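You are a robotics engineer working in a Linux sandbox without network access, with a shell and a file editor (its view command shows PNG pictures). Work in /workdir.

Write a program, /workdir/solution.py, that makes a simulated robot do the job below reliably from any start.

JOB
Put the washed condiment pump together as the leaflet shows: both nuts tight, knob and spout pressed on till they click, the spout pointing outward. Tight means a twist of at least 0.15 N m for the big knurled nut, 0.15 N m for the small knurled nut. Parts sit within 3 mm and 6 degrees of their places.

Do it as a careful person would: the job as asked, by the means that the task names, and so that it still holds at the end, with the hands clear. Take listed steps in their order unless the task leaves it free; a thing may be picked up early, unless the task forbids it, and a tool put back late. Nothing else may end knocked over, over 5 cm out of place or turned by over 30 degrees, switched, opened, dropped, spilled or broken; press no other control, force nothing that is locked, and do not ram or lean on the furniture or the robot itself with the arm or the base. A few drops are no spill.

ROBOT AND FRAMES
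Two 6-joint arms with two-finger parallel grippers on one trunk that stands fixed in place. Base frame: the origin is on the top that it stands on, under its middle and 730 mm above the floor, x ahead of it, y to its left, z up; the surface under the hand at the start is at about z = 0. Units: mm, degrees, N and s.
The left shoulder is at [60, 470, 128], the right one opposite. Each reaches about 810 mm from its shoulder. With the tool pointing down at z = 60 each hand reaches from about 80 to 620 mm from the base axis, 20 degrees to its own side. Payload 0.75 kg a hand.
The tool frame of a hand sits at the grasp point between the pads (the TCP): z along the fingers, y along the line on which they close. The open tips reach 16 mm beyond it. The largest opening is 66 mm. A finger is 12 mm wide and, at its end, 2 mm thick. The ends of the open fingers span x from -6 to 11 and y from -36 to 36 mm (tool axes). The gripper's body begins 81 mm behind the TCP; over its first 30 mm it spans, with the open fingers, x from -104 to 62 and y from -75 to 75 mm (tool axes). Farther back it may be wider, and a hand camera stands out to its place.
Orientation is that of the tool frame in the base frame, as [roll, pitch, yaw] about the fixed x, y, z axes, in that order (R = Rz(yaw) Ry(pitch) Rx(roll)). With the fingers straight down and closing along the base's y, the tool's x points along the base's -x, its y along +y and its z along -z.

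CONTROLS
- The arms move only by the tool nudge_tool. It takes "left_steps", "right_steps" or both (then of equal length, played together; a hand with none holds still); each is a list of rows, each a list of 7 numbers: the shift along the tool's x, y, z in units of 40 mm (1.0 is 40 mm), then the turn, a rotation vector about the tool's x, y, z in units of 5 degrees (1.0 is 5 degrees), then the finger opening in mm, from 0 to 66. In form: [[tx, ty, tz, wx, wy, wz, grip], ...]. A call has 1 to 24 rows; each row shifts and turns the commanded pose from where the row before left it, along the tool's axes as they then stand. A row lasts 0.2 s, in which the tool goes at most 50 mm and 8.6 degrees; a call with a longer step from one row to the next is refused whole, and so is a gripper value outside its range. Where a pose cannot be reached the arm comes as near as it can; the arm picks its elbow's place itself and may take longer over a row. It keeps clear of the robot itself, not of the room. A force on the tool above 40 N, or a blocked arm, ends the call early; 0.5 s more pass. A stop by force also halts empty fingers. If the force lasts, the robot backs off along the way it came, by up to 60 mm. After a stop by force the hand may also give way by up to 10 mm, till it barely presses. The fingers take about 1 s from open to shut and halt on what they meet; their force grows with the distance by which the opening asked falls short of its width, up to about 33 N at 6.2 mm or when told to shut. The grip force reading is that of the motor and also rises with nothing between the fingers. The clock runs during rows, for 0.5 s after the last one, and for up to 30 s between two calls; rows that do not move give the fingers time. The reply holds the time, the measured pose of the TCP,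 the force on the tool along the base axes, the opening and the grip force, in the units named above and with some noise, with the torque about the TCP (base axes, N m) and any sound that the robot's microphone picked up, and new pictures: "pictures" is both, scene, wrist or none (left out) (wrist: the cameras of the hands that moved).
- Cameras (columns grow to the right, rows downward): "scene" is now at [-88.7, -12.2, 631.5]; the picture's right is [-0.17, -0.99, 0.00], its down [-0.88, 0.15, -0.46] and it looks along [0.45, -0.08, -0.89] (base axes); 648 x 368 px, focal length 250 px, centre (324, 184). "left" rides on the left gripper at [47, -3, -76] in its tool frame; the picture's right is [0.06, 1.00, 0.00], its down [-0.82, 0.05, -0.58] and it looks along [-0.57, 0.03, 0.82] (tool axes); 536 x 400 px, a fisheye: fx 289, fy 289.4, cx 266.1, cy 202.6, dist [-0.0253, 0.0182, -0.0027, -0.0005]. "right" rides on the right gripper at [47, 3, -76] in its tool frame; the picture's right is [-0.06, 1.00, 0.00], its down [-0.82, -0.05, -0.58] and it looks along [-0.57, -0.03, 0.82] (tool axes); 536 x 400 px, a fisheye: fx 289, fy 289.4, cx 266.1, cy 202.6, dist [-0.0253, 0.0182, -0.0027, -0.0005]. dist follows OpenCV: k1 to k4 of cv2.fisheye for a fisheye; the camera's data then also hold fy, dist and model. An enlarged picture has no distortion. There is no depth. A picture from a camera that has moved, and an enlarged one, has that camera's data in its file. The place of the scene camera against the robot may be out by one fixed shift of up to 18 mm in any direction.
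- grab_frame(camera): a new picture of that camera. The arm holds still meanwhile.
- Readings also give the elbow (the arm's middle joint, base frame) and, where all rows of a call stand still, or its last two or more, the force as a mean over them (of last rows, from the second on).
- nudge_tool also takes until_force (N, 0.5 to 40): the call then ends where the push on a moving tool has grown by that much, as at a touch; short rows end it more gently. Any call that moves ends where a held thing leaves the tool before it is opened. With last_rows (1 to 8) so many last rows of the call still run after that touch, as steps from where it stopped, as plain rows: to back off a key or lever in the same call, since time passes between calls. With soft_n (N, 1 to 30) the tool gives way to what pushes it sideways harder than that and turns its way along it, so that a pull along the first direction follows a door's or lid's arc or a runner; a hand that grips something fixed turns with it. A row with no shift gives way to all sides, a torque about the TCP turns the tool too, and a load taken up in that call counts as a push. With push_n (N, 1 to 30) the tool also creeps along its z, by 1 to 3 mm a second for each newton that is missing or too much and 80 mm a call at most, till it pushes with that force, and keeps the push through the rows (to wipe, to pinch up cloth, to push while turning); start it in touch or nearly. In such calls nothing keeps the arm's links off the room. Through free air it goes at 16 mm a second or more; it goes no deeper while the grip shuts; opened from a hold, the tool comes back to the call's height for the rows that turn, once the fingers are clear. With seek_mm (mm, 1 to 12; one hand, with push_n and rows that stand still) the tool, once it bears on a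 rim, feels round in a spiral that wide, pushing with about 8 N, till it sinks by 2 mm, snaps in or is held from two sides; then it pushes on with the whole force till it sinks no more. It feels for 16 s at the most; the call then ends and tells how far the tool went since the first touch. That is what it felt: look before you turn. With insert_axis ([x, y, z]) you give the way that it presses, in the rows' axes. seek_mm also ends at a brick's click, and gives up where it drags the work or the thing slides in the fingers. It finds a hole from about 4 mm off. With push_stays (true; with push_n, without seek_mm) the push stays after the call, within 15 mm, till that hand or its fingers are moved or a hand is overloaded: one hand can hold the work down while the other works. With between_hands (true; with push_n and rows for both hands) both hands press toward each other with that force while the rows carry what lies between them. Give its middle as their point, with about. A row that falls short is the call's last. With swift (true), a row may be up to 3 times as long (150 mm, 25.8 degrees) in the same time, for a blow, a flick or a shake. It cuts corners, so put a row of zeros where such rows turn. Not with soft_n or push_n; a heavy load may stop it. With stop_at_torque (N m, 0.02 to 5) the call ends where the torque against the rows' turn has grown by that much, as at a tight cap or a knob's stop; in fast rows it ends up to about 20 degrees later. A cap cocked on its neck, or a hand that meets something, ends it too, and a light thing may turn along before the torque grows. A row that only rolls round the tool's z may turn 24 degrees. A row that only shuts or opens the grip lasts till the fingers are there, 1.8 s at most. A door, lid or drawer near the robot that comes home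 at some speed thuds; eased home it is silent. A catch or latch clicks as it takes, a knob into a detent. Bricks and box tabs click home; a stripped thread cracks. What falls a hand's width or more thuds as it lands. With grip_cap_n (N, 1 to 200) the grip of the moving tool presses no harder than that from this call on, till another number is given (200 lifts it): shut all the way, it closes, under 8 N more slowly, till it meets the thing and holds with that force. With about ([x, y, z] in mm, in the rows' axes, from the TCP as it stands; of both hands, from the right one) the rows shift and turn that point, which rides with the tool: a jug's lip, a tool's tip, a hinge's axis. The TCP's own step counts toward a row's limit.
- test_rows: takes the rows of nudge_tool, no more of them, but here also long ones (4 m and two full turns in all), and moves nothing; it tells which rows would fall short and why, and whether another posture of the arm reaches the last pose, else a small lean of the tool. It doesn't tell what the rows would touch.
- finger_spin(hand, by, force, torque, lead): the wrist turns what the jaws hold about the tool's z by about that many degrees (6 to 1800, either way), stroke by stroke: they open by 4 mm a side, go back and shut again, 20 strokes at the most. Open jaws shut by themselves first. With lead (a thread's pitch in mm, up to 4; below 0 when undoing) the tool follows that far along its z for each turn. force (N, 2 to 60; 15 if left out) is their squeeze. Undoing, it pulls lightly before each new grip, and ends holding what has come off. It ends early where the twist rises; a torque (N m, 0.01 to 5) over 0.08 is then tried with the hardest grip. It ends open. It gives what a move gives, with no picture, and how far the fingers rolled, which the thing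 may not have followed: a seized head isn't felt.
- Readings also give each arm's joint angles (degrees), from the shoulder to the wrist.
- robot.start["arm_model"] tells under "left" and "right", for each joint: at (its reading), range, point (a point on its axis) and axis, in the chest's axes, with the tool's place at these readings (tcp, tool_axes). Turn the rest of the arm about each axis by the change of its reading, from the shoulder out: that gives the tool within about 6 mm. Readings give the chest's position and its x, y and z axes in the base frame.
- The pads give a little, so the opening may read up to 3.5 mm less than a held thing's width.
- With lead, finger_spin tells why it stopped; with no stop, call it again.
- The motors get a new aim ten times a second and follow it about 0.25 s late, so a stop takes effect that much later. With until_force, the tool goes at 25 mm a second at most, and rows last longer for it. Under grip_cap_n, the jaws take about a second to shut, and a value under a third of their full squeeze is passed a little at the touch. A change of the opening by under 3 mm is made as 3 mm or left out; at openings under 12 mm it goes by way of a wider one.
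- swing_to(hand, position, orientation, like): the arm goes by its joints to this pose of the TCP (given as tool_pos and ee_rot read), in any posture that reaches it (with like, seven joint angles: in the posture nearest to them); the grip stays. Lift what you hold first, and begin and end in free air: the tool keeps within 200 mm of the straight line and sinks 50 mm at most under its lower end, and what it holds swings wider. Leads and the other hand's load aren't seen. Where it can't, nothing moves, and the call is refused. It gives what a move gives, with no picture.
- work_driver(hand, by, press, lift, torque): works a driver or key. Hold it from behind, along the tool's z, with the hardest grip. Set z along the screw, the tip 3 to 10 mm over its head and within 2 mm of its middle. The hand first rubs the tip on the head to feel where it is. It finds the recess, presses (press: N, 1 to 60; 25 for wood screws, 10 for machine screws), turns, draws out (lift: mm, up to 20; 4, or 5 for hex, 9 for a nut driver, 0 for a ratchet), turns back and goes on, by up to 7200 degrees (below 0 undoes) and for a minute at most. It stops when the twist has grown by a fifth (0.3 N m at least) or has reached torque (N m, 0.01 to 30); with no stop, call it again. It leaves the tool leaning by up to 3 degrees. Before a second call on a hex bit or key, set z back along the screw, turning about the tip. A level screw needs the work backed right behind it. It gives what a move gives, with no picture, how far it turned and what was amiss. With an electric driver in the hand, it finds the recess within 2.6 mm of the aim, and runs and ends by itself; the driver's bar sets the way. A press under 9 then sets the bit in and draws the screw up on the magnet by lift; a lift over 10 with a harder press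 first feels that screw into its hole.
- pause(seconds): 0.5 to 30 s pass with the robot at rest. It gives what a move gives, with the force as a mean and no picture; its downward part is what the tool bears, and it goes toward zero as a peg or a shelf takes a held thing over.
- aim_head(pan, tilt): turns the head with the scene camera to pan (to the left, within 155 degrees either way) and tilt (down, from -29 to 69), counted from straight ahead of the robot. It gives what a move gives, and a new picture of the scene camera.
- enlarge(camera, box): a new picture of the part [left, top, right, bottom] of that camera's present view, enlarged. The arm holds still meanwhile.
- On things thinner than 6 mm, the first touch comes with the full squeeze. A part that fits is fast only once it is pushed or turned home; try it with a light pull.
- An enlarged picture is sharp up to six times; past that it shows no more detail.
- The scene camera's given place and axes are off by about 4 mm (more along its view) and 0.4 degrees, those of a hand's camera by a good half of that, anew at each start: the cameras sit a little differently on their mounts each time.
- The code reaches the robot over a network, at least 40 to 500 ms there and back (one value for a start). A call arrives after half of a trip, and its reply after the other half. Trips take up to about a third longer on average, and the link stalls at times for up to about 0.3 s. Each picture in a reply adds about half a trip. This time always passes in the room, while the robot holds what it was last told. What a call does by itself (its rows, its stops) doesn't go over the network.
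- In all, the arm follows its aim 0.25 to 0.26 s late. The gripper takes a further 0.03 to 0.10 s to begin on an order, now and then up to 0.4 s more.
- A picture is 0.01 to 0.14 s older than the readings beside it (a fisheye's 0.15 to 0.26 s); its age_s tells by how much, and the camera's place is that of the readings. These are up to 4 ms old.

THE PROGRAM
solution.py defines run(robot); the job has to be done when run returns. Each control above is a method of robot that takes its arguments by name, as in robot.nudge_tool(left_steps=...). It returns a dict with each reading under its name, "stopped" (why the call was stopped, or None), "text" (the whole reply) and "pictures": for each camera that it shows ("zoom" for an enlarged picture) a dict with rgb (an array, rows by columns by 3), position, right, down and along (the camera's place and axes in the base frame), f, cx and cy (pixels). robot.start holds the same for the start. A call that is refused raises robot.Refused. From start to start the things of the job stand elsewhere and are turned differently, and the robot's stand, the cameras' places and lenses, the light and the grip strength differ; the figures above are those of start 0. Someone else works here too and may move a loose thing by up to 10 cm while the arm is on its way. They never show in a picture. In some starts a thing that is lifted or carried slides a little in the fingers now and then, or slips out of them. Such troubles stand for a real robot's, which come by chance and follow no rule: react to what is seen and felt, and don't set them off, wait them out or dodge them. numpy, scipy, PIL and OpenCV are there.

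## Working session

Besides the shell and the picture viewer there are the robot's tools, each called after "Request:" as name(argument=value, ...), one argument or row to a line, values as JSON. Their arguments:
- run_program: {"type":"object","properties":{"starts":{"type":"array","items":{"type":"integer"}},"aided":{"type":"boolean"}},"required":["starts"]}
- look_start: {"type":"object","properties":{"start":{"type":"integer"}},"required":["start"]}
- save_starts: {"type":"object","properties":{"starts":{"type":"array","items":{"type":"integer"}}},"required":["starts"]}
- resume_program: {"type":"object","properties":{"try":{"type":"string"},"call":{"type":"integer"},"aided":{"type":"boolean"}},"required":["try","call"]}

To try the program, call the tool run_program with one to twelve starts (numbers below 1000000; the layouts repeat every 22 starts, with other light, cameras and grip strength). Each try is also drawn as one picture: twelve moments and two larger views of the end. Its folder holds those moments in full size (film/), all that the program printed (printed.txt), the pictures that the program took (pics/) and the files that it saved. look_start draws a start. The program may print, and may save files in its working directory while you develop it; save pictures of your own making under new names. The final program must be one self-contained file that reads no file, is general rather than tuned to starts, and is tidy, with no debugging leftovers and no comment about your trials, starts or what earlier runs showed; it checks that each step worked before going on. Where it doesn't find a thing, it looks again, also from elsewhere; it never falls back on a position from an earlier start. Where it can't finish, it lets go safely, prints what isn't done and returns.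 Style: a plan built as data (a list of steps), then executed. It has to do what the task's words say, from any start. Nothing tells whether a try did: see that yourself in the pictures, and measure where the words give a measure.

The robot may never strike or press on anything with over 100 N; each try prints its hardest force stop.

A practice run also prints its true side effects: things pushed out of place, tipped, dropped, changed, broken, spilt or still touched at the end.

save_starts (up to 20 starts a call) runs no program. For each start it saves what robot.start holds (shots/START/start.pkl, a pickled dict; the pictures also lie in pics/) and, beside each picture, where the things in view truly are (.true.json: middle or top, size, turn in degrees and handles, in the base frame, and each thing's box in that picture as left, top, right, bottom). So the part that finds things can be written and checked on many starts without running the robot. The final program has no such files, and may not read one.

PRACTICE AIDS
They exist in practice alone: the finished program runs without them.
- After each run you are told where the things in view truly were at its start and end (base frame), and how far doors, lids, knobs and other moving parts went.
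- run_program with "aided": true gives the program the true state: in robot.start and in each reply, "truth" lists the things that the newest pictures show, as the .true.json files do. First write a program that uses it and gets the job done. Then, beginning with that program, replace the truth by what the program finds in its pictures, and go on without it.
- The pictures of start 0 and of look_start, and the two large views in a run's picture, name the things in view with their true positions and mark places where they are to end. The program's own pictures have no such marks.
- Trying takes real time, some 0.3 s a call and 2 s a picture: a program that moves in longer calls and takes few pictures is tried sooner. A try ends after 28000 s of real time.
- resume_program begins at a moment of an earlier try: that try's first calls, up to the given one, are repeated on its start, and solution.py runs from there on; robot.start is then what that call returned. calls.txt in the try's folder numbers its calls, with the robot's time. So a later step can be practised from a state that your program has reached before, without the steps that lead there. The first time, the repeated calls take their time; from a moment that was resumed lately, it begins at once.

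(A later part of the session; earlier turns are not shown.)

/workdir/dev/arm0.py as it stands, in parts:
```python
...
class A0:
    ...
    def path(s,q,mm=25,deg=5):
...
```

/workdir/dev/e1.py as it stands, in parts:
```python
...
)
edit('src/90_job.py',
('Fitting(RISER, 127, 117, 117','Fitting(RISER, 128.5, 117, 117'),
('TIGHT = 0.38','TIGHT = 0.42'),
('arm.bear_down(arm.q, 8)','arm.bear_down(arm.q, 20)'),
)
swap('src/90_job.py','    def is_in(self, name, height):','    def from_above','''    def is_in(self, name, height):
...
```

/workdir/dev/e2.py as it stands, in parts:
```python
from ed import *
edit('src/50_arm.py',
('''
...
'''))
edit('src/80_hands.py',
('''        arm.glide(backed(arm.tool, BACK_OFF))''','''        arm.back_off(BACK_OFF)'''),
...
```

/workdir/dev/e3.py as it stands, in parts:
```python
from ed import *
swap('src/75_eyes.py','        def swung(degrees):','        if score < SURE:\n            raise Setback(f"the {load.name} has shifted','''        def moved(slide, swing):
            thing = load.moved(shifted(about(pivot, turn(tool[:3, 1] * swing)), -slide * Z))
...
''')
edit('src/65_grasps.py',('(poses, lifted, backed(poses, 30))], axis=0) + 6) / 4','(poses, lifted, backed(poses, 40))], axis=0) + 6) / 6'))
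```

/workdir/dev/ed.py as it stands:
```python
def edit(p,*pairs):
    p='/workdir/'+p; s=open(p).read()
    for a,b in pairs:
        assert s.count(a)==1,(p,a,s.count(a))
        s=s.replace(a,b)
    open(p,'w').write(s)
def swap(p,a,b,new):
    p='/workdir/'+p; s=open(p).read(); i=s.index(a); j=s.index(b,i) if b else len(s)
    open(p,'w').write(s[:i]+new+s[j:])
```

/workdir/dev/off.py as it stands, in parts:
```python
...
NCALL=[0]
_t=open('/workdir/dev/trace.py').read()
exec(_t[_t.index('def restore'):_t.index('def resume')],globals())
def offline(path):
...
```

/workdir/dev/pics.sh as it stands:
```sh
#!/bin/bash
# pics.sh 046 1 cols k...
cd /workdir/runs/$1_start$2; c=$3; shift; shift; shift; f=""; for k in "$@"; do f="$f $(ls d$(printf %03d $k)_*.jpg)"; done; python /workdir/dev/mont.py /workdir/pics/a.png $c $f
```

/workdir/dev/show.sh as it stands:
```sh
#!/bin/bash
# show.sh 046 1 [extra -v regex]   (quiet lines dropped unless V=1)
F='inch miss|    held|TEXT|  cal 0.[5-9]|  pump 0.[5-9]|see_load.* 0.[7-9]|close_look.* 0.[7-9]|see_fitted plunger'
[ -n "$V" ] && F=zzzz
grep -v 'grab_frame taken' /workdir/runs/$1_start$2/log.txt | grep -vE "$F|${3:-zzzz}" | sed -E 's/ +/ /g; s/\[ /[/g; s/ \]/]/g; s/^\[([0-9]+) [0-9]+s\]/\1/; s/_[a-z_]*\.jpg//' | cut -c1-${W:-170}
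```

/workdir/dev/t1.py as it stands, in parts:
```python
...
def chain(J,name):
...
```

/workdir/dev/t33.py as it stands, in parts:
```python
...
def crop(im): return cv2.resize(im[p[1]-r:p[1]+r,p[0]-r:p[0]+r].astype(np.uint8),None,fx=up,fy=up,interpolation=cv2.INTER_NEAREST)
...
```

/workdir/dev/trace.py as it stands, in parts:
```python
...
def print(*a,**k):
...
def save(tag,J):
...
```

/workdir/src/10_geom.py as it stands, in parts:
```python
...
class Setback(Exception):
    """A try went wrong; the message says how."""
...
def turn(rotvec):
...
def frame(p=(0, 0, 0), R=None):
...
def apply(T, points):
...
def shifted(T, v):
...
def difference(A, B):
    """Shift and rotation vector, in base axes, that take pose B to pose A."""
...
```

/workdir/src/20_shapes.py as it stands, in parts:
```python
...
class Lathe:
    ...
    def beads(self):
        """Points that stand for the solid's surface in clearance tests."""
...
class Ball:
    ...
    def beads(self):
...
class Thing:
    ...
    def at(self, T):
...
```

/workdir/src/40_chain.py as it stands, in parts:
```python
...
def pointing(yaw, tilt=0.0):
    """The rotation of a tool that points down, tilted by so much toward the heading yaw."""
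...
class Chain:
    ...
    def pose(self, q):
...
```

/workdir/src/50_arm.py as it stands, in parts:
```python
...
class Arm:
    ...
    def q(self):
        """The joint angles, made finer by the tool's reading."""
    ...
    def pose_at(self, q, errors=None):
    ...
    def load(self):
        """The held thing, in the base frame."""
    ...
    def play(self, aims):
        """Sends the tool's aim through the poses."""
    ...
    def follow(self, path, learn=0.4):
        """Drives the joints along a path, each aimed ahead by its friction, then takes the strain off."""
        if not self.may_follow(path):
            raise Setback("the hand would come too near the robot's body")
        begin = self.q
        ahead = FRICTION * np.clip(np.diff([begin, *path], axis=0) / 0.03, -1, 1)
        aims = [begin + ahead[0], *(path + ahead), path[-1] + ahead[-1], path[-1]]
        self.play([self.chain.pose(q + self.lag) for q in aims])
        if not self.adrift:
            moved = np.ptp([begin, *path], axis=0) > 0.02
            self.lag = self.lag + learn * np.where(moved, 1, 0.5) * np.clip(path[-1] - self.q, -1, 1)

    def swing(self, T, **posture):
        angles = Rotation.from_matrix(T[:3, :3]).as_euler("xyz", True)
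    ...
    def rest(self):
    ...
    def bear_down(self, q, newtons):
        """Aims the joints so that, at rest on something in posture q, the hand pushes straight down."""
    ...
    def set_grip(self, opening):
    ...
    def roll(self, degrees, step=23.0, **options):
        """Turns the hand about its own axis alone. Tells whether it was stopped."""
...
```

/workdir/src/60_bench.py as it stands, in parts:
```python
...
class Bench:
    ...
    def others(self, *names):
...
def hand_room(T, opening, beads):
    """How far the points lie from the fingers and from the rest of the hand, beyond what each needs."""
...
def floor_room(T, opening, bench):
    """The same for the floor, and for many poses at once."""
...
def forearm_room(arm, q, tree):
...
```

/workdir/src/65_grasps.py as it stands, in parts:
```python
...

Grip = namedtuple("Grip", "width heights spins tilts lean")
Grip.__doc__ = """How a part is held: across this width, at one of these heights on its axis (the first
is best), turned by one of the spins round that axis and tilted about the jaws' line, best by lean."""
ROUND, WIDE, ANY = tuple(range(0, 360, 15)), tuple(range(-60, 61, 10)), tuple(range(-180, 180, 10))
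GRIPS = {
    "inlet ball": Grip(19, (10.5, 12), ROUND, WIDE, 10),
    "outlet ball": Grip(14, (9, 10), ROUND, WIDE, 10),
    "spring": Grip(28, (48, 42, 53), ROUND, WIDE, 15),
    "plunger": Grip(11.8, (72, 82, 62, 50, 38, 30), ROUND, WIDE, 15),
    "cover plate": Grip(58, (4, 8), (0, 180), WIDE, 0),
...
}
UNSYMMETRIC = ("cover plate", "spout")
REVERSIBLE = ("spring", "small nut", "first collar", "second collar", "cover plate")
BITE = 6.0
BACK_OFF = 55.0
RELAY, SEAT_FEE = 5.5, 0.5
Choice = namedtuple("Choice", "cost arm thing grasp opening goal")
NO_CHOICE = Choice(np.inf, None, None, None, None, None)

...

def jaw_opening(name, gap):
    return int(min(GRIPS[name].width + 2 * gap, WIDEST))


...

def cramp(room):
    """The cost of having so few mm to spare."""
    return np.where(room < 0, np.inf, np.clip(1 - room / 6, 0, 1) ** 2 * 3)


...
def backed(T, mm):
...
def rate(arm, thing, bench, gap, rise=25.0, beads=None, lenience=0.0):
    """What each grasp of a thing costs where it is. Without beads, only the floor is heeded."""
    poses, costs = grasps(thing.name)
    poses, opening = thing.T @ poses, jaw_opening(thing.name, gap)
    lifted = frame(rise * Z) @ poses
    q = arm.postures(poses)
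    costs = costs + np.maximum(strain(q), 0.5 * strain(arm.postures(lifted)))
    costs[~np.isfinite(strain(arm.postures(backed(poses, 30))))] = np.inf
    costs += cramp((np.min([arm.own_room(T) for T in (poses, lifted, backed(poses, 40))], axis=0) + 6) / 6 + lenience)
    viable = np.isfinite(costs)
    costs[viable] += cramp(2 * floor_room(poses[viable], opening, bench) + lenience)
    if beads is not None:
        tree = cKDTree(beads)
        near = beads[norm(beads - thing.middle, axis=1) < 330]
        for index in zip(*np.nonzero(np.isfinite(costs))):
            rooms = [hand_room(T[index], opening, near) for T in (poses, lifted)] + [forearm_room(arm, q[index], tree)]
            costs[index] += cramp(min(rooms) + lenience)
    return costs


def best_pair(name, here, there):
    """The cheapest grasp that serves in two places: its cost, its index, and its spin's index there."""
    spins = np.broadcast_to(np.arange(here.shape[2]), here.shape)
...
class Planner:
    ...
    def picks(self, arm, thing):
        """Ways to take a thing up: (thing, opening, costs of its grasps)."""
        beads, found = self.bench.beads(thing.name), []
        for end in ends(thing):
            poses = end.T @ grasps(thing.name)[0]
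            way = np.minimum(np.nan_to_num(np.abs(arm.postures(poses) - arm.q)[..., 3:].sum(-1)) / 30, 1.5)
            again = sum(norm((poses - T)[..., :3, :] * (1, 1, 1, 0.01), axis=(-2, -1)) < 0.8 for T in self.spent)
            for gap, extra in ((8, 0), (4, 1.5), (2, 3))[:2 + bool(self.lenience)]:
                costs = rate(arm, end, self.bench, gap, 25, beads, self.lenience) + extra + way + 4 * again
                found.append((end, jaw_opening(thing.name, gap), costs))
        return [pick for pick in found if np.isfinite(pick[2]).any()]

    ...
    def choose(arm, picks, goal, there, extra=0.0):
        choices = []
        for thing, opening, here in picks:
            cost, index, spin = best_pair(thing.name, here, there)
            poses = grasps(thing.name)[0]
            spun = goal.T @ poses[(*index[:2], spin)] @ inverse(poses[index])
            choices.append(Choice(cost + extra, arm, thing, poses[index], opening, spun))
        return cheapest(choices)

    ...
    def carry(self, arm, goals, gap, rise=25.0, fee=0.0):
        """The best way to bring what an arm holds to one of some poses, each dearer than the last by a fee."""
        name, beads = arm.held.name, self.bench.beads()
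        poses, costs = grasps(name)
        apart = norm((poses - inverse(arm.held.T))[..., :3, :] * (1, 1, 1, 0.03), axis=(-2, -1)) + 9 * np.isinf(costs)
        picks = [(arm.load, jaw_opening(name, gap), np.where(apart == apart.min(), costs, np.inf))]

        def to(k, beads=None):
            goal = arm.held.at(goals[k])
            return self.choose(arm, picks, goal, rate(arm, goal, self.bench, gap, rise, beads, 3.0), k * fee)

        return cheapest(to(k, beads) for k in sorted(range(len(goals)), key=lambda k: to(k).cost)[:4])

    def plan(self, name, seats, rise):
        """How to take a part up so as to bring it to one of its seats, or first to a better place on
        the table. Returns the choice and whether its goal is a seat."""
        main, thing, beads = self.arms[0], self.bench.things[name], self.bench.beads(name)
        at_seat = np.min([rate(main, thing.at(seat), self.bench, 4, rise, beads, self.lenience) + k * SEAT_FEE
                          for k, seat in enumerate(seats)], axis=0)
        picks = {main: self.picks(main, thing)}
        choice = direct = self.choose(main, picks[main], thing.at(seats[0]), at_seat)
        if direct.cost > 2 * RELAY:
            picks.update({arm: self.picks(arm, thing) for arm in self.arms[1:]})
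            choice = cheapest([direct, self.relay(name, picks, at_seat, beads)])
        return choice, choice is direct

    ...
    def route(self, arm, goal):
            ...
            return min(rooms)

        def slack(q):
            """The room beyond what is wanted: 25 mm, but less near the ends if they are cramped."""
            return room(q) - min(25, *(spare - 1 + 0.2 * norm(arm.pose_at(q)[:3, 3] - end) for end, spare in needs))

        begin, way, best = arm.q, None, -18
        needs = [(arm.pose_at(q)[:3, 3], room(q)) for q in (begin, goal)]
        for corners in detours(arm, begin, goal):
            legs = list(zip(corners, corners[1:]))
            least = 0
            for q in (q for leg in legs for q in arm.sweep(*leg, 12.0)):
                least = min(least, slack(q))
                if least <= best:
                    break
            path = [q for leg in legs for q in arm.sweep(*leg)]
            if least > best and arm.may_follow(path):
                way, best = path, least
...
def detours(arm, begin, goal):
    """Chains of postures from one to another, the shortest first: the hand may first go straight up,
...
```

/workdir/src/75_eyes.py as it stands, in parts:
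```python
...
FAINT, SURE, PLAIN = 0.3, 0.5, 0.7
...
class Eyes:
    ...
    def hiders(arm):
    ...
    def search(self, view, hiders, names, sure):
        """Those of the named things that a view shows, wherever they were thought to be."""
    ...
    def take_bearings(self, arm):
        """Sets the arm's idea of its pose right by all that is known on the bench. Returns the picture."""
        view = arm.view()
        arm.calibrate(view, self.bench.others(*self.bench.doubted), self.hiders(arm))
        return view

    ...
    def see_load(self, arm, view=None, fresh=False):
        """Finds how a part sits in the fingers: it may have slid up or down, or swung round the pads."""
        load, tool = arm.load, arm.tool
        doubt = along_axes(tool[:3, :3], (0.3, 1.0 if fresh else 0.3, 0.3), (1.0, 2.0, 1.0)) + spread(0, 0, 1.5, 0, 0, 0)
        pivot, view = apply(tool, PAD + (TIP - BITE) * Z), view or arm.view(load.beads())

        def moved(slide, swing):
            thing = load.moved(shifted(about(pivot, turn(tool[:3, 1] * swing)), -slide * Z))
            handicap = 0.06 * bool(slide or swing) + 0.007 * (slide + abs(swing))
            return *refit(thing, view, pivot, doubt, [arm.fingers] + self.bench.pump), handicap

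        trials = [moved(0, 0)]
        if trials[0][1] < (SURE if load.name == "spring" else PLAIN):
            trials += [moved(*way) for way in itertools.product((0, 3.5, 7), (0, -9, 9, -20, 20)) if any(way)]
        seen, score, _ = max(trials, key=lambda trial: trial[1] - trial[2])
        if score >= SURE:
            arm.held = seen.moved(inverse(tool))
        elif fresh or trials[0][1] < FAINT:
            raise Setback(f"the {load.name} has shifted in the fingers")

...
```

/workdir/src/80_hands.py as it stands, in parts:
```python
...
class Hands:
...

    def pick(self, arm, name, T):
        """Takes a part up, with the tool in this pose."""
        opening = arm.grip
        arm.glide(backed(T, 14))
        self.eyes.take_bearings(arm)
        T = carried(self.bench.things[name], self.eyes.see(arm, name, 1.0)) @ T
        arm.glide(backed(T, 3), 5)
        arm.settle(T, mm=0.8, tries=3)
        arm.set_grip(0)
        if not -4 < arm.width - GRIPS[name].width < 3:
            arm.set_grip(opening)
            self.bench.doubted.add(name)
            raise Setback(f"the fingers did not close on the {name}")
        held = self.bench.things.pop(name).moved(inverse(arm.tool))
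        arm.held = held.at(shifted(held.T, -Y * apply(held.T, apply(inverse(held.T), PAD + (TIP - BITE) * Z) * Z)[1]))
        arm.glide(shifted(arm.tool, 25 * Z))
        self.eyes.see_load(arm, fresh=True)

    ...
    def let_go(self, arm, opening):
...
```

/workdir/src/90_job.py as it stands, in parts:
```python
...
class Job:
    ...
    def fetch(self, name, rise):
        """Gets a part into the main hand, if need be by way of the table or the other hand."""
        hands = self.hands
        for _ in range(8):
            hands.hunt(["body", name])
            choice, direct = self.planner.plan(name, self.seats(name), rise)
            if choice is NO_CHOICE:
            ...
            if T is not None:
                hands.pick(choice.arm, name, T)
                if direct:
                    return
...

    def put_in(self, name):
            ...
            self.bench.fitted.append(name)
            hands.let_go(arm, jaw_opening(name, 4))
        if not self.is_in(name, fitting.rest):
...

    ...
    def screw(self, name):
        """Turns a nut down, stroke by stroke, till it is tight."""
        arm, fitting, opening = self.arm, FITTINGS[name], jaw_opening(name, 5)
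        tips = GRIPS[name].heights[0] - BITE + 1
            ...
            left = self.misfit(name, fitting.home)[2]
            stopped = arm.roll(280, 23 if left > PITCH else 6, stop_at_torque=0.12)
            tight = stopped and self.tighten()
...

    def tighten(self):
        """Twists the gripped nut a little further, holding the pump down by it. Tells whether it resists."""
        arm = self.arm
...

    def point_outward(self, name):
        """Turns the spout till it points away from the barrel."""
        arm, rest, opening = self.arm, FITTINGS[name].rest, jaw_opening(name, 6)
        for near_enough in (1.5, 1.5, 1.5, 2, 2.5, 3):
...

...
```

View /workdir/runs/052_start31/film.png

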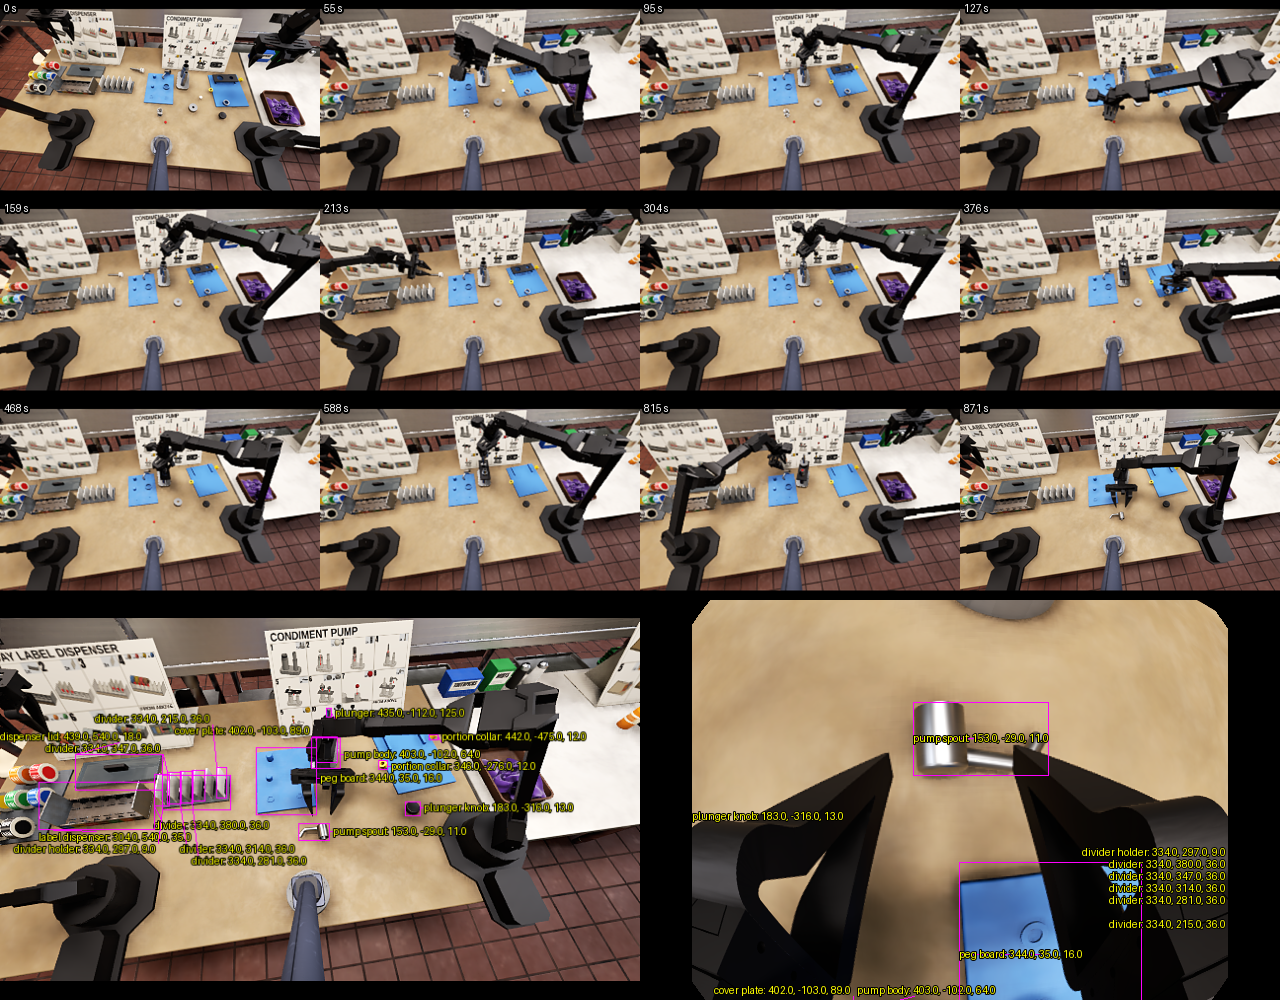

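```bash
cd /workdir; python - <<'E'
import re,glob,numpy as np
M=[]
for f in sorted(glob.glob('runs/0[45][0-9]_start*/log.txt')):
    if int(f[5:8])<49: continue
    L=open(f).read().split('\n'); y={}
    for l in L:
        m=re.search(r'go (\w+) \[.*?\] miss \[(.*?)\]',l)
        if m: M.append((round(np.linalg.norm([float(x) for x in m[2].split()][:3]),1),f[5:16],l[:9]))
        m=re.search(r'MISFIT (small nut|big nut|cover plate|spout|knob) .* (-?[\d.]+)$',l)
        if m: y.setdefault(m[1],[]).append(float(m[2]))
    print(f[5:16],{k[:5]:(v[0],v[-1]) for k,v in y.items() if 'nut' in k})
M.sort(reverse=True); print(len(M),M[:14])
E
dev/show.sh 051 28 'glide miss|grip ' | sed -n '/STEP 2/,/STEP 3/p' | head -40;  dev/show.sh 051 16 'glide miss' | sed -n '/STEP 10/,/STEP 11/p' | head -40
```

```text
049_start1/ {'small': (-93.3, -95.0), 'big n': (-95.0, -96.4)}
049_start12 {'small': (36.2, 34.7), 'big n': (34.6, 32.5)}
049_start19 {'small': (-88.5, -90.5), 'big n': (-90.5, -90.3)}
049_start2/ {'small': (-77.1, -78.7), 'big n': (-78.9, -81.5)}
049_start3/ {'small': (62.1, 63.1), 'big n': (62.9, 60.8)}
049_start4/ {'small': (91.9, 91.1), 'big n': (90.5, 85.6)}
049_start5/ {'small': (159.9, 161.4), 'big n': (161.3, 152.0)}
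050_start10 {}
050_start11 {'small': (-90.4, -93.4), 'big n': (-93.3, -95.7)}
050_start13 {'small': (147.9, 148.4), 'big n': (148.2, 145.8)}
050_start6/ {'small': (-32.2, -34.1), 'big n': (-33.8, -34.0)}
050_start7/ {'small': (177.8, 178.3), 'big n': (178.5, 176.7)}
050_start8/ {'small': (-96.6, -98.9), 'big n': (-98.8, -98.7)}
050_start9/ {'small': (176.6, 176.4), 'big n': (176.2, 172.2)}
051_start10 {}
051_start14 {'small': (-73.7, -75.6), 'big n': (-75.5, -74.6)}
051_start15 {'small': (168.0, 168.8), 'big n': (168.8, 163.4)}
051_start16 {'small': (-8.5, -11.0), 'big n': (-10.7, -10.8)}
051_start28 {'small': (-32.2, -33.8), 'big n': (-33.8, -31.5)}
051_start29 {'small': (178.0, 174.7), 'big n': (174.9, 171.5)}
051_start31 {'small': (176.5, 177.1), 'big n': (177.2, 163.5)}
051_start41 {'small': (-88.5, -89.4), 'big n': (-89.3, -91.4)}
830 [(np.float64(25.1), '051_start31', '[424 1160'), (np.float64(18.8), '051_start31', '[417 1106'), (np.float64(12.2), '051_start31', '[433 1244'), (np.float64(8.7), '051_start31', '[563 1504'), (np.float64(7.6), '051_start16', '[296 768s'), (np.float64(7.6), '050_start13', '[257 632s'), (np.float64(7.5), '050_start13', '[391 978s'), (np.float64(7.4), '051_start31', '[415 1101'), (np.float64(7.4), '050_start8/', '[247 653s'), (np.float64(7.4), '049_start2/', '[193 514s'), (np.float64(7.3), '051_start15', '[353 1078'), (np.float64(7.3), '049_start3/', '[349 937s'), (np.float64(7.2), '050_start6/', '[154 403s'), (np.float64(7.2), '049_start1/', '[250 615s')]
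84 STEP 2 put the spring into the barrel robot 184 s cpu 52 MB 426
84 PLAN spring relay left cost 8.9 open 44 tilt 10.0 [-38. 17. 101. -1. 51. -9.] [-81. 7. 116. -1. 46. -8.] [413. 197. 29.] [120. 90. -0.]
85 go right [-1. -17. 96. -2. 99. -1.] miss [-0.88 0.14 1.35 0.16 -0.69 0.09] lag [0.03 -0.54 -0.68 -0.04 0.14 -0.01]
86 go left [-38. 11. 99. -1. 60. -9.] miss [-1.34 0.75 -1.91 0.17 0.26 0.1] lag [-0.02 -0.85 -0.44 -0. -0.03 -0.02]
88 close_look spring 0.63 [1.06 1.22 0.1 0.1 -0.02 41.] d018
88 FIND ['spring'] 0.3 1s -> spring [413. 198. 29.] tilt 0 a0.54 d019
89 close_look spring 0.65 [0.04 0.28 0.04 0.18 -0.09 122.25] d020
91 cal 0.48 481 [0.5 0.08 -0.26 -0.02 -0.01 -0.12] d021
92 close_look spring 0.54 [-0.34 0.37 -0.1 0.13 -0.05 -2.11] d022
98 see_load spring 0.56 [0.21 -0.41 1.13 -0.35 0.17 16.64] d023
98 LOAD MOVED spring [0.21 -0.41 1.13 -0.35 0.17 16.64]
99 go left [-81. 4. 114. -1. 51. -8.] miss [0.71 0.49 1.61 -0.12 -0.14 0.18] lag [-0.03 -0.83 -0.38 -0.04 -0.14 -0.01]
101 see_load spring 0.54 [0.13 0.01 -0.12 -0.06 -0.1 10.09] d024
101 LOAD MOVED spring [0.13 0.01 -0.12 -0.06 -0.1 10.09]
105 PLAN spring direct right cost 3.3 open 44 tilt 20.0 [85. 33. 77. -1. 49. -4.] [61. -1. 113. -4. 47. 4.] [120. 90. 28.] [268. -127. 68.]
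106 go left [3. -17. 96. -2. 100. 2.] miss [-0.74 -2.65 1.93 0.23 -0.61 -0.13] lag [0.25 -0.59 -0.43 -0.13 0.02 0.15]
108 go right [85. 27. 78. -1. 55. -4.] miss [-2.45 -0.5 -3.74 -0.58 0.13 0.38] lag [-0.05 -0.69 -0.67 -0.1 0.05 0.07]
109 cal 0.47 575 [0.41 -0.06 0.22 -0.01 -0.07 0.13] d025
110 close_look spring 0.51 [-2.01 1.88 0.27 0.06 -0.02 -0.39] d026
110 FIND ['spring'] 0.3 1s -> spring [118. 89. 29.] tilt 0 a0.44 d027
111 close_look spring 0.52 [-0.83 2.35 0.24 0.15 0.22 -49.15] d028
114 cal 0.38 543 [1.29 -0.01 0.51 0.01 0.01 0.06] d029
123 see_load spring 0.50 [-0.22 -0.1 0.42 -0.03 -0.24 -5.49] d031
123 PRINT put the spring into the barrel: the spring has shifted in the fingers
124 WITHDRAWN left None
126 WITHDRAWN right spring
127 go right [59. -0. 100. 3. 60. -15.] miss [-0.01 1.07 2.25 0.33 -0.3 -0.07] lag [-0.09 -1.1 -0.39 0.1 -0.05 -0.09]
129 see_load spring 0.55 [-0.41 -0.05 0.68 -0.02 -0.09 -5.83] d033
129 LOAD MOVED spring [-0.41 -0.05 0.68 -0.02 -0.09 -5.83]
129 OFFSET [5.91 18.8 22.37] lean 0.7
131 see_load spring 0.57 [0.12 -0.06 0.03 0.05 -0.11 -3.77] d035
131 OFFSET [-0.72 -0.47 10.74] lean 0.4
134 see_load spring 0.54 [0.1 0.15 0.02 0.22 -0.13 -0.69] d037
134 OFFSET [0.27 -0.05 -5.87] lean 0.3
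138 shows_in_barrel spring 0.29 [-1.99 -7.77 -2.79 -0.04 -0.05 166.23] d039
138 STEP 3 put the plunger into the barrel robot 317 s cpu 90 MB 426
376 STEP 10 put the spout on the riser robot 713 s cpu 124 MB 424
376 PLAN spout relay right cost 26.9 open 45 tilt -130.0 [84. 25. 110. -56. 70. 133.] [105. 11. 131. -44. 62. -44.] [263. -92. 19.] [101. -183. 14.]
378 go right [90. 21. 108. -50. 77. 131.] miss [-2.24 1.29 1.01 0.54 0.31 0.07] lag [-0.03 -1.1 -0.35 -0.18 0. 0.03]
387 grip 0 27.8 32.3
388 STOPPED nudge_tool stopped in row 6 (right hand): the held thing left the tool; the commanded pose is now the measured one
388 SETBACK in glide the right arm was stopped in row 6 (right hand): the held thing left the tool; the commanded pose is now the measured one
388 PRINT put the spout on the riser: the right arm was stopped in row 6 (right hand): the held thing left the tool; the commanded pose is now the measured one
390 WITHDRAWN right None
391 grip 27.0 26.6 0.2
391 WITHDRAWN left None
392 SWING right [-1.49 -2.72 -7.73 -1.15 0.49 -0.08] [0. -0.02 -0.01]
393 go right [90. 4. 98. -31. 82. 96.] miss [1.47 -0.96 1.68 -0.03 -0.26 -0.3] lag [-0.02 -0.82 -0.33 -0.22 0.03 0.02]
394 FIND ['spout'] 0.5 6s -> spout [268. -93. 19.] tilt 176 a0.53 d125
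394 PLAN spout relay right cost 26.9 open 45 tilt 130.0 [82. 24. 109. -51. 68. -50.] [104. 10. 131. -44. 62. 135.] [268. -93. 19.] [101. -183. 14.]
400 go right [87. 20. 106. -46. 76. -53.] miss [-0.5 1.02 1.53 0.15 0.11 0.02] lag [-0.04 -0.77 -0.23 -0.29 -0.01 0.11]
410 grip 0 27.6 33.0
414 go right [104. 5. 130. -41. 65. 130.] miss [0.13 -0.09 1.53 0.25 0.01 -0.38] lag [-0.03 -0.85 -0.22 -0.35 -0.01 0.02]
419 grip 45 44.6 0.1
420 PLAN spout direct right cost 8.8 open 45 tilt 50.0 [57. 20. 116. 32. 78. 42.] [27. 11. 109. 63. 34. -84.] [120. -209. 11.] [453. -151. 118.]
422 go right [53. 18. 109. 29. 88. 44.] miss [0.75 -2.46 -2.25 -0.51 -0.12 0.28] lag [0.07 -0.81 -0.33 -0.03 0.05 0.02]
430 grip 0 27.2 33.1
434 go right [30. 11. 102. 51. 36. -69.] miss [-1.92 1.41 -0.1 -0.24 0.26 0.29] lag [-0.07 -0.72 -0.26 0.41 0.02 -0.26]
436 OFFSET [7.54 18.56 20.58] lean 0.8
438 OFFSET [-2.17 -2.44 6.12] lean 8.1
442 see_load spout 0.60 [0.16 -0.09 0.02 0.02 -0.32 -0.01] d138
442 OFFSET [-0.51 -0.09 -6.91] lean 0.1
444 grip 37 37.2 0.0
446 see_fitted spout 0.69 True [0.03 0.08 0.18 0.73 -0.99 -0.04] d140
446 MISFIT spout [0.01 0.09 0.18 0.91 -0.82 -0.04] body [417.3 -142.8] -11.5
446 STEP 11 point the spout outward robot 893 s cpu 202 MB 424
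```

```bash
cd /workdir; dev/pics.sh 051 28 3 21 25 29 26 30 31; for s in 28 29 31 14 15 16 41; do echo -n "$s: "; grep -o " cal 0\.[0-9]*" runs/051_start$s/log.txt | awk '{print $2}' | sort | awk '{a[NR]=$1} END{print a[1],a[int(NR/4)],a[int(NR/2)],a[NR]}'; done
```

```text
28: 0.38 0.66 0.73 0.85
29: 0.42 0.65 0.71 0.89
31: 0.35 0.66 0.73 0.93
14: 0.53 0.61 0.69 0.89
15: 0.45 0.71 0.77 0.90
16: 0.40 0.69 0.76 0.93
41: 0.43 0.69 0.74 0.93
```

View /workdir/pics/a.png

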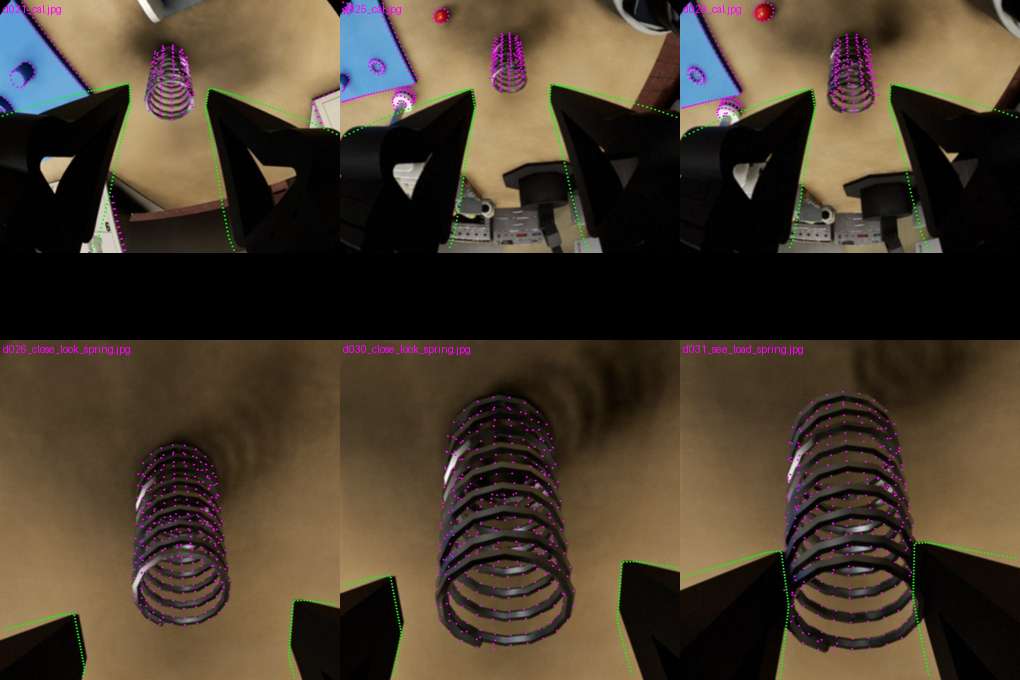

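```bash
cd /workdir; cat > /tmp/e.py <<'E'
import sys; sys.path.insert(0,'/workdir/dev')
from ed import *
edit('src/65_grasps.py',
("""        near = beads[norm(beads - thing.middle, axis=1) < 330]
        for index in zip(*np.nonzero(np.isfinite(costs))):
            rooms = [hand_room(T[index], opening, near) for T in (poses, lifted)] + [forearm_room(arm, q[index], tree)]
            costs[index] += cramp(min(rooms) + lenience)
""","""        near = beads[norm(beads - thing.middle, axis=1) < 330]
        stages = poses, lifted, backed(poses, BACK_OFF), backed(poses, BACK_OFF / 2)
        for index in zip(*np.nonzero(np.isfinite(costs))):
            room = forearm_room(arm, q[index], tree)
            for T in stages:
                if room + lenience >= 0:
                    room = min(room, hand_room(T[index], opening, near))
            costs[index] += cramp(room + lenience)
"""),
("""        for corners in detours(arm, begin, goal):
""","""        for corners in detours(arm, begin, goal) if needs[1][1] > -7 else ():
"""))
edit('src/50_arm.py',
("""        self.play([self.chain.pose(q + self.lag) for q in aims])
        if not self.adrift:
""","""        self.play([self.chain.pose(q + self.lag) for q in aims])
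        if norm(difference(self.tool, self.pose_at(path[-1]))[:3]) > 14:
            self.rest()
            raise Setback(f"the {self.side} arm is held up")
        if not self.adrift:
"""))
edit('src/75_eyes.py',
("self.bench.others(*self.bench.doubted), self.hiders(arm))","self.bench.others(\"spring\", *self.bench.doubted), self.hiders(arm))"),
("""        trials = [moved(0, 0)]
        if trials[0][1] < (SURE if load.name == "spring" else PLAIN):
""","""        trials = [moved(0, 0)]
        sure, plain = (SURE - 0.08, SURE) if load.name == "spring" else (SURE, PLAIN)
        if trials[0][1] < plain:
"""),
("""        if score >= SURE:
            arm.held = seen.moved(inverse(tool))
""","""        if score >= sure:
            arm.held = seen.moved(inverse(tool))
"""))
edit('src/90_job.py',
("""            stopped = arm.roll(280""","""            arm.bear_down(arm.q, 8)
            stopped = arm.roll(280"""),
('''"""Turns a nut down, stroke by stroke, till it is tight."""''','''"""Turns a nut down, stroke by stroke, till it is tight. A push keeps the pump from turning along."""'''),
('''"""Twists the gripped nut a little further, holding the pump down by it. Tells whether it resists."""''','''"""Twists the gripped nut a little further, with a harder push. Tells whether it resists."""'''))
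E
python /tmp/e.py; cd dev; export OMP_NUM_THREADS=1 OPENBLAS_NUM_THREADS=1; cat > t2.py <<'E'
from t1 import *
for p in ['051_start14','051_start29','051_start31']:
    print(p); J=offline(p+'/state_10.pkl'); print(J.bench.things['spout'].T.round(2)[:3].tolist()); chain(J,'spout')
E
python t2.py; cd ..; python - <<'E'
from PIL import Image
A=Image.open('runs/051_start14/d004_find.jpg').crop((500,200,1300,700)); A.save('pics/a.png')
E
```

```text
051_start14
[[-0.45, -0.2, 0.87, 317.36], [0.89, -0.04, 0.45, -62.28], [-0.06, 0.98, 0.2, 14.18]]
  none 13s
  none 11s
  none 11s
  none 11s
  none 12s
   spout direct right cost 24.5 open 37 tilt -60.0 [  54.   47.   57.    8.   94. -156.]  [ 359. -208.  118.] axis 0 24s
   seat yaw -80 15.6 [ 13.  17. 107.  61.  83.  51.]
051_start29
[[-0.75, -0.13, -0.64, 327.25], [-0.64, -0.06, 0.76, 135.08], [-0.14, 0.99, -0.04, 23.95]]
  none 11s
  none 18s
   spout relay left cost 31.2 open 33 tilt -80.0 [-48.  15. 111. -11.  43.   9.] [-80.  30.  87.  -9.  72. 103.] [101.  33.  14.] axis 90 18s
   spout direct right cost 8.1 open 45 tilt 50.0 [70. 44. 71. 36. 80. 54.]  [ 290. -220.  118.] axis 0 6s
   seat yaw 0 6.2 [  22.   -7.  131.   56.   60. -109.]
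051_start31
[[-0.92, 0.07, 0.38, 455.18], [0.37, 0.36, 0.85, -23.12], [-0.08, 0.93, -0.36, 26.41]]
   spout relay left cost 28.9 open 45 tilt 80.0 [-41.  55.  45. -31.  69. -98.] [-76.  38.  73. -13.  66. -69.] [131. -57.  14.] axis 90 18s
   spout direct right cost 10.0 open 45 tilt 60.0 [65. 30. 92. 26. 76. 49.]  [367. -91. 118.] axis 0 5s
   seat yaw 0 8.1 [  35.   10.  117.   84.   41. -115.]
```

View /workdir/pics/a.png

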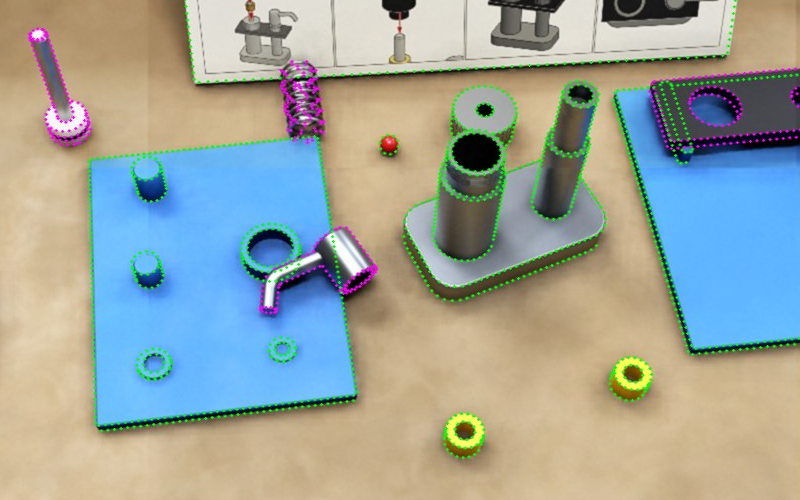

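```bash
cd /workdir; cat > /tmp/e.py <<'E'
import sys; sys.path.insert(0,'/workdir/dev')
from ed import *
edit('src/65_grasps.py',
('''"width heights spins tilts lean")''','''"width heights spins tilts lean place fee", defaults=[np.eye(4), 0.0])'''),
('''is best), turned by one of the spins round that axis and tilted about the jaws' line, best by lean."""''',
'''is best), turned by one of the spins round that axis and tilted about the jaws' line, best by lean.
A spare grip has an axis of its own, at a place in the part, and serves only to move it on the table."""'''),
('''UNSYMMETRIC = ''','''SPARE_GRIPS = {"spout": [Grip(36, (0,), (0, 180), ANY, 0, frame(18 * Z, turn(X * 90)), 1.0),
                         Grip(10.8, (30, 38), ROUND, ANY, 90, frame(26.6 * Z, turn(Y * 82.7)), 3.0)]}
UNSYMMETRIC = '''),
('''"cost arm thing grasp opening goal")
NO_CHOICE = Choice(np.inf, None, None, None, None, None)''','''"cost arm thing grasp width opening goal", defaults=[None] * 6)
NO_CHOICE = Choice(np.inf)'''))
swap('src/65_grasps.py','def jaw_opening(','def cramp(','''def jaw_opening(width, gap):
    return int(min(width + 2 * gap, WIDEST))


@functools.lru_cache(maxsize=None)
def grasps(name):
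    """The tool's poses in the part's frame, by height, tilt and spin; their costs; the heights' widths."""
    main, cloud = GRIPS[name], KINDS[name].thing.beads()
    rows = [(grip, *pair) for grip in [main, *SPARE_GRIPS.get(name, ())] for pair in enumerate(grip.heights)]
    costs = np.full((len(rows), len(main.tilts), len(main.spins)), np.inf)
    poses = np.tile(np.eye(4), (*costs.shape, 1, 1))
    for i, (grip, rank, height) in enumerate(rows):
        for (j, tilt), (k, spin) in itertools.product(enumerate(grip.tilts), enumerate(grip.spins)):
            T = poses[i, j, k] = grip.place @ frame(height * Z, pointing(spin, tilt)) @ frame(-PINCH)
            jutting = cloud[np.abs(apply(inverse(T), cloud)[:, 1]) > grip.width / 2 + 1]
            room = min(hand_room(T, jaw_opening(grip.width, gap), jutting) for gap in (0, 4, 8))
            costs[i, j, k] = grip.fee + 0.7 * rank + (min(abs(tilt - grip.lean), 70) / 25) ** 2 + cramp(room + 1)
    return poses, costs, [grip.width for grip, _, _ in rows]


''')
edit('src/65_grasps.py',
("BITE = 6.0\n","BITE = 6.0\nPINCH = PAD + (TIP - BITE) * Z\n"),
("""    poses, costs = grasps(thing.name)
    poses, opening = thing.T @ poses, jaw_opening(thing.name, gap)
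""","""    poses, costs, widths = grasps(thing.name)
    poses, openings = thing.T @ poses, [jaw_opening(width, gap) for width in widths]
"""),
("""    viable = np.isfinite(costs)
    costs[viable] += cramp(2 * floor_room(poses[viable], opening, bench) + lenience)
""","""    for i, viable in enumerate(np.isfinite(costs)):
        costs[i, viable] += cramp(2 * floor_room(poses[i, viable], openings[i], bench) + lenience)
"""),
("hand_room(T[index], opening, near))","hand_room(T[index], openings[index[0]], near))"),
("(thing, opening, costs of its grasps)","(thing, gap beside the fingers, costs of its grasps)"),
("found.append((end, jaw_opening(thing.name, gap), costs))","found.append((end, gap, costs))"),
("""        for thing, opening, here in picks:""","""        for thing, gap, here in picks:"""),
("""            poses = grasps(thing.name)[0]
            spun = goal.T @ poses[(*index[:2], spin)] @ inverse(poses[index])
            choices.append(Choice(cost + extra, arm, thing, poses[index], opening, spun))
""","""            poses, _, widths = grasps(thing.name)
            spun, width = goal.T @ poses[(*index[:2], spin)] @ inverse(poses[index]), widths[index[0]]
            choices.append(Choice(cost + extra, arm, thing, poses[index], width, jaw_opening(width, gap), spun))
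"""),
("        poses, costs = grasps(name)\n","        poses, costs, _ = grasps(name)\n"),
("picks = [(arm.load, jaw_opening(name, gap), ","picks = [(arm.load, gap, "),
("""                          for k, seat in enumerate(seats)], axis=0)
""","""                          for k, seat in enumerate(seats)], axis=0)
        at_seat[len(GRIPS[name].heights):] = np.inf
"""))
edit('src/75_eyes.py',("apply(tool, PAD + (TIP - BITE) * Z)","apply(tool, PINCH)"))
edit('src/80_hands.py',
('''    def pick(self, arm, name, T):
        """Takes a part up, with the tool in this pose."""
        opening = arm.grip
''','''    def pick(self, choice, T):
        """Takes a part up, with the tool in this pose."""
        arm, name = choice.arm, choice.thing.name
'''),
("""        if not -4 < arm.width - GRIPS[name].width < 3:
            arm.set_grip(opening)
""","""        if not -4 < arm.width - choice.width < 3:
            arm.set_grip(choice.opening)
"""),
("""        held = self.bench.things.pop(name).moved(inverse(arm.tool))
        arm.held = held.at(shifted(held.T, -Y * apply(held.T, apply(inverse(held.T), PAD + (TIP - BITE) * Z) * Z)[1]))
""","""        centring = frame(-Y * apply(inverse(arm.tool) @ T, PINCH)[1])
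        arm.held = self.bench.things.pop(name).moved(centring @ inverse(arm.tool))
"""))
edit('src/90_job.py',
("hands.pick(choice.arm, name, T)","hands.pick(choice, T)"),
("hands.let_go(arm, jaw_opening(name, 4))","hands.let_go(arm, choice.opening)"),
("jaw_opening(name, 5)","jaw_opening(GRIPS[name].width, 5)"),
("jaw_opening(name, 6)","jaw_opening(GRIPS[name].width, 6)"))
E
cd dev; export OMP_NUM_THREADS=1 OPENBLAS_NUM_THREADS=1; cat > t3.py <<'E'
from lib import *
d={n:grasps(n)[1] for n in GRIPS}
if os.path.exists('/tmp/g.pkl'):
    o=pickle.load(open('/tmp/g.pkl','rb'))
    for n in d:
        a=d[n][:len(o[n])]; both=np.isfinite(a)&np.isfinite(o[n]); print(n,np.isfinite(o[n]).sum(),np.isfinite(a).sum(),both.sum(),np.abs(a-o[n])[both].max().round(2),np.isfinite(d[n][len(o[n]):]).sum((1,2)))
else: pickle.dump(d,open('/tmp/g.pkl','wb'))
E
rm -f /tmp/g.pkl; python t3.py; python /tmp/e.py; time python t3.py 2>&1 | grep -v Warn; grep -n "def beads" -B1 -A12 ../src/20_shapes.py | head -80
```

```text
  a=d[n][:len(o[n])]; both=np.isfinite(a)&np.isfinite(o[n]); print(n,np.isfinite(o[n]).sum(),np.isfinite(a).sum(),both.sum(),np.abs(a-o[n])[both].max().round(2),np.isfinite(d[n][len(o[n]):]).sum((1,2)))
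inlet ball 624 624 624 0.0 []
outlet ball 624 624 624 0.0 []
spring 936 936 936 0.0 []
plunger 1872 1872 1872 0.44 []
cover plate 52 52 52 0.0 []
big nut 2592 2592 2592 0.0 []
small nut 624 624 624 0.0 []
spout 2166 2178 2166 2.65 [ 62 294 264]
first collar 624 624 624 0.0 []
second collar 624 624 624 0.0 []
knob 1728 1728 1728 0.0 []
91-
92:    def beads(self):
93-        """Points that stand for the solid's surface in clearance tests."""
94-        heights = np.linspace(self.low, self.high, int((self.high - self.low) / 7) + 2)
95-        ring = circle(self.radius, 7)[0] * self.radius
96-        lids = [ring * share + z * Z for z in (self.low, self.high) for share in (0.5,) if self.radius > 10]
97-        return apply(self.place, np.concatenate([ring + z * Z for z in heights] + lids))
98-
99-
100-def drum(radius, low, high, **more):
101-    return Lathe([(radius, low), (radius, high)], **more)
102-
103-
104-def pipe(a, b, radius, **more):
--
124-
125:    def beads(self):
126-        return np.vstack([circle(self.radius, 7)[0] * self.radius + self.centre, 0 * Z, 2 * self.centre])
127-
128-
129-class Slab:
130-    """An upright prism on a convex outline (anticlockwise); holes: (x, y, radius)."""
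131-
132-    def __init__(self, outline, low, high, holes=()):
133-        self.corners = np.c_[np.array(outline, float), np.zeros(len(outline))]
134-        self.ends = np.roll(self.corners, -1, axis=0)
135-        self.sides = unit(np.cross(self.ends - self.corners, Z))
136-        self.low, self.high, self.holes = low, high, holes
137-        self.normals = np.vstack([self.sides, Z, -Z])
--
165-
166:    def beads(self):
167-        rim = np.concatenate([segment(a, b, 7)[0] for a, b in zip(self.corners, self.ends)])
168-        grid = np.array(list(itertools.product(*map(np.arange, rim.min(0)[:2], rim.max(0)[:2], (9, 9)), [0])))
169-        inner = grid[self.covers(grid, -3)]
170-        for x, y, r in self.holes:
171-            inner = inner[norm(inner - (x, y, 0), axis=1) > r]
172-        return np.concatenate([inner + self.high * Z, rim + self.high * Z, rim + self.low * Z])
173-
174-
175-class Hull:
176-    """The convex hull of some corners."""
177-
178-    def __init__(self, corners):
--
192-
193:    def beads(self):
194-        return self.corners
195-
196-
197-def block(*spans):
198-    return Hull(list(itertools.product(*spans)))
199-
200-
201-class Coil:
202-    """A round wire wound through the given heights, so many of them to a turn."""
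203-
204-    def __init__(self, radius, wire, heights, per_turn):
205-        self.wire, self.heights = wire, heights
--
225-
226:    def beads(self):
227-        return self.envelope.beads()
228-
229-
230-def oblong(length, width, corner=0.0):
231-    outline = []
232-    for quarter, (sx, sy) in enumerate(((1, 1), (-1, 1), (-1, -1), (1, -1))):
233-        centre = vec(sx * (length / 2 - corner), sy * (width / 2 - corner))
234-        for a in np.linspace(0, 90, 6) if corner else (0,):
235-            outline.append(centre + corner * heading(90 * quarter + a)[:2])
236-    return outline
237-
238-
--
270-
271:    def beads(self):
272-        return apply(self.T, self.cloud)
273-
274-    def edges(self, eye, step):
real	0m4.242s
user	0m4.173s
sys	0m0.053s
```

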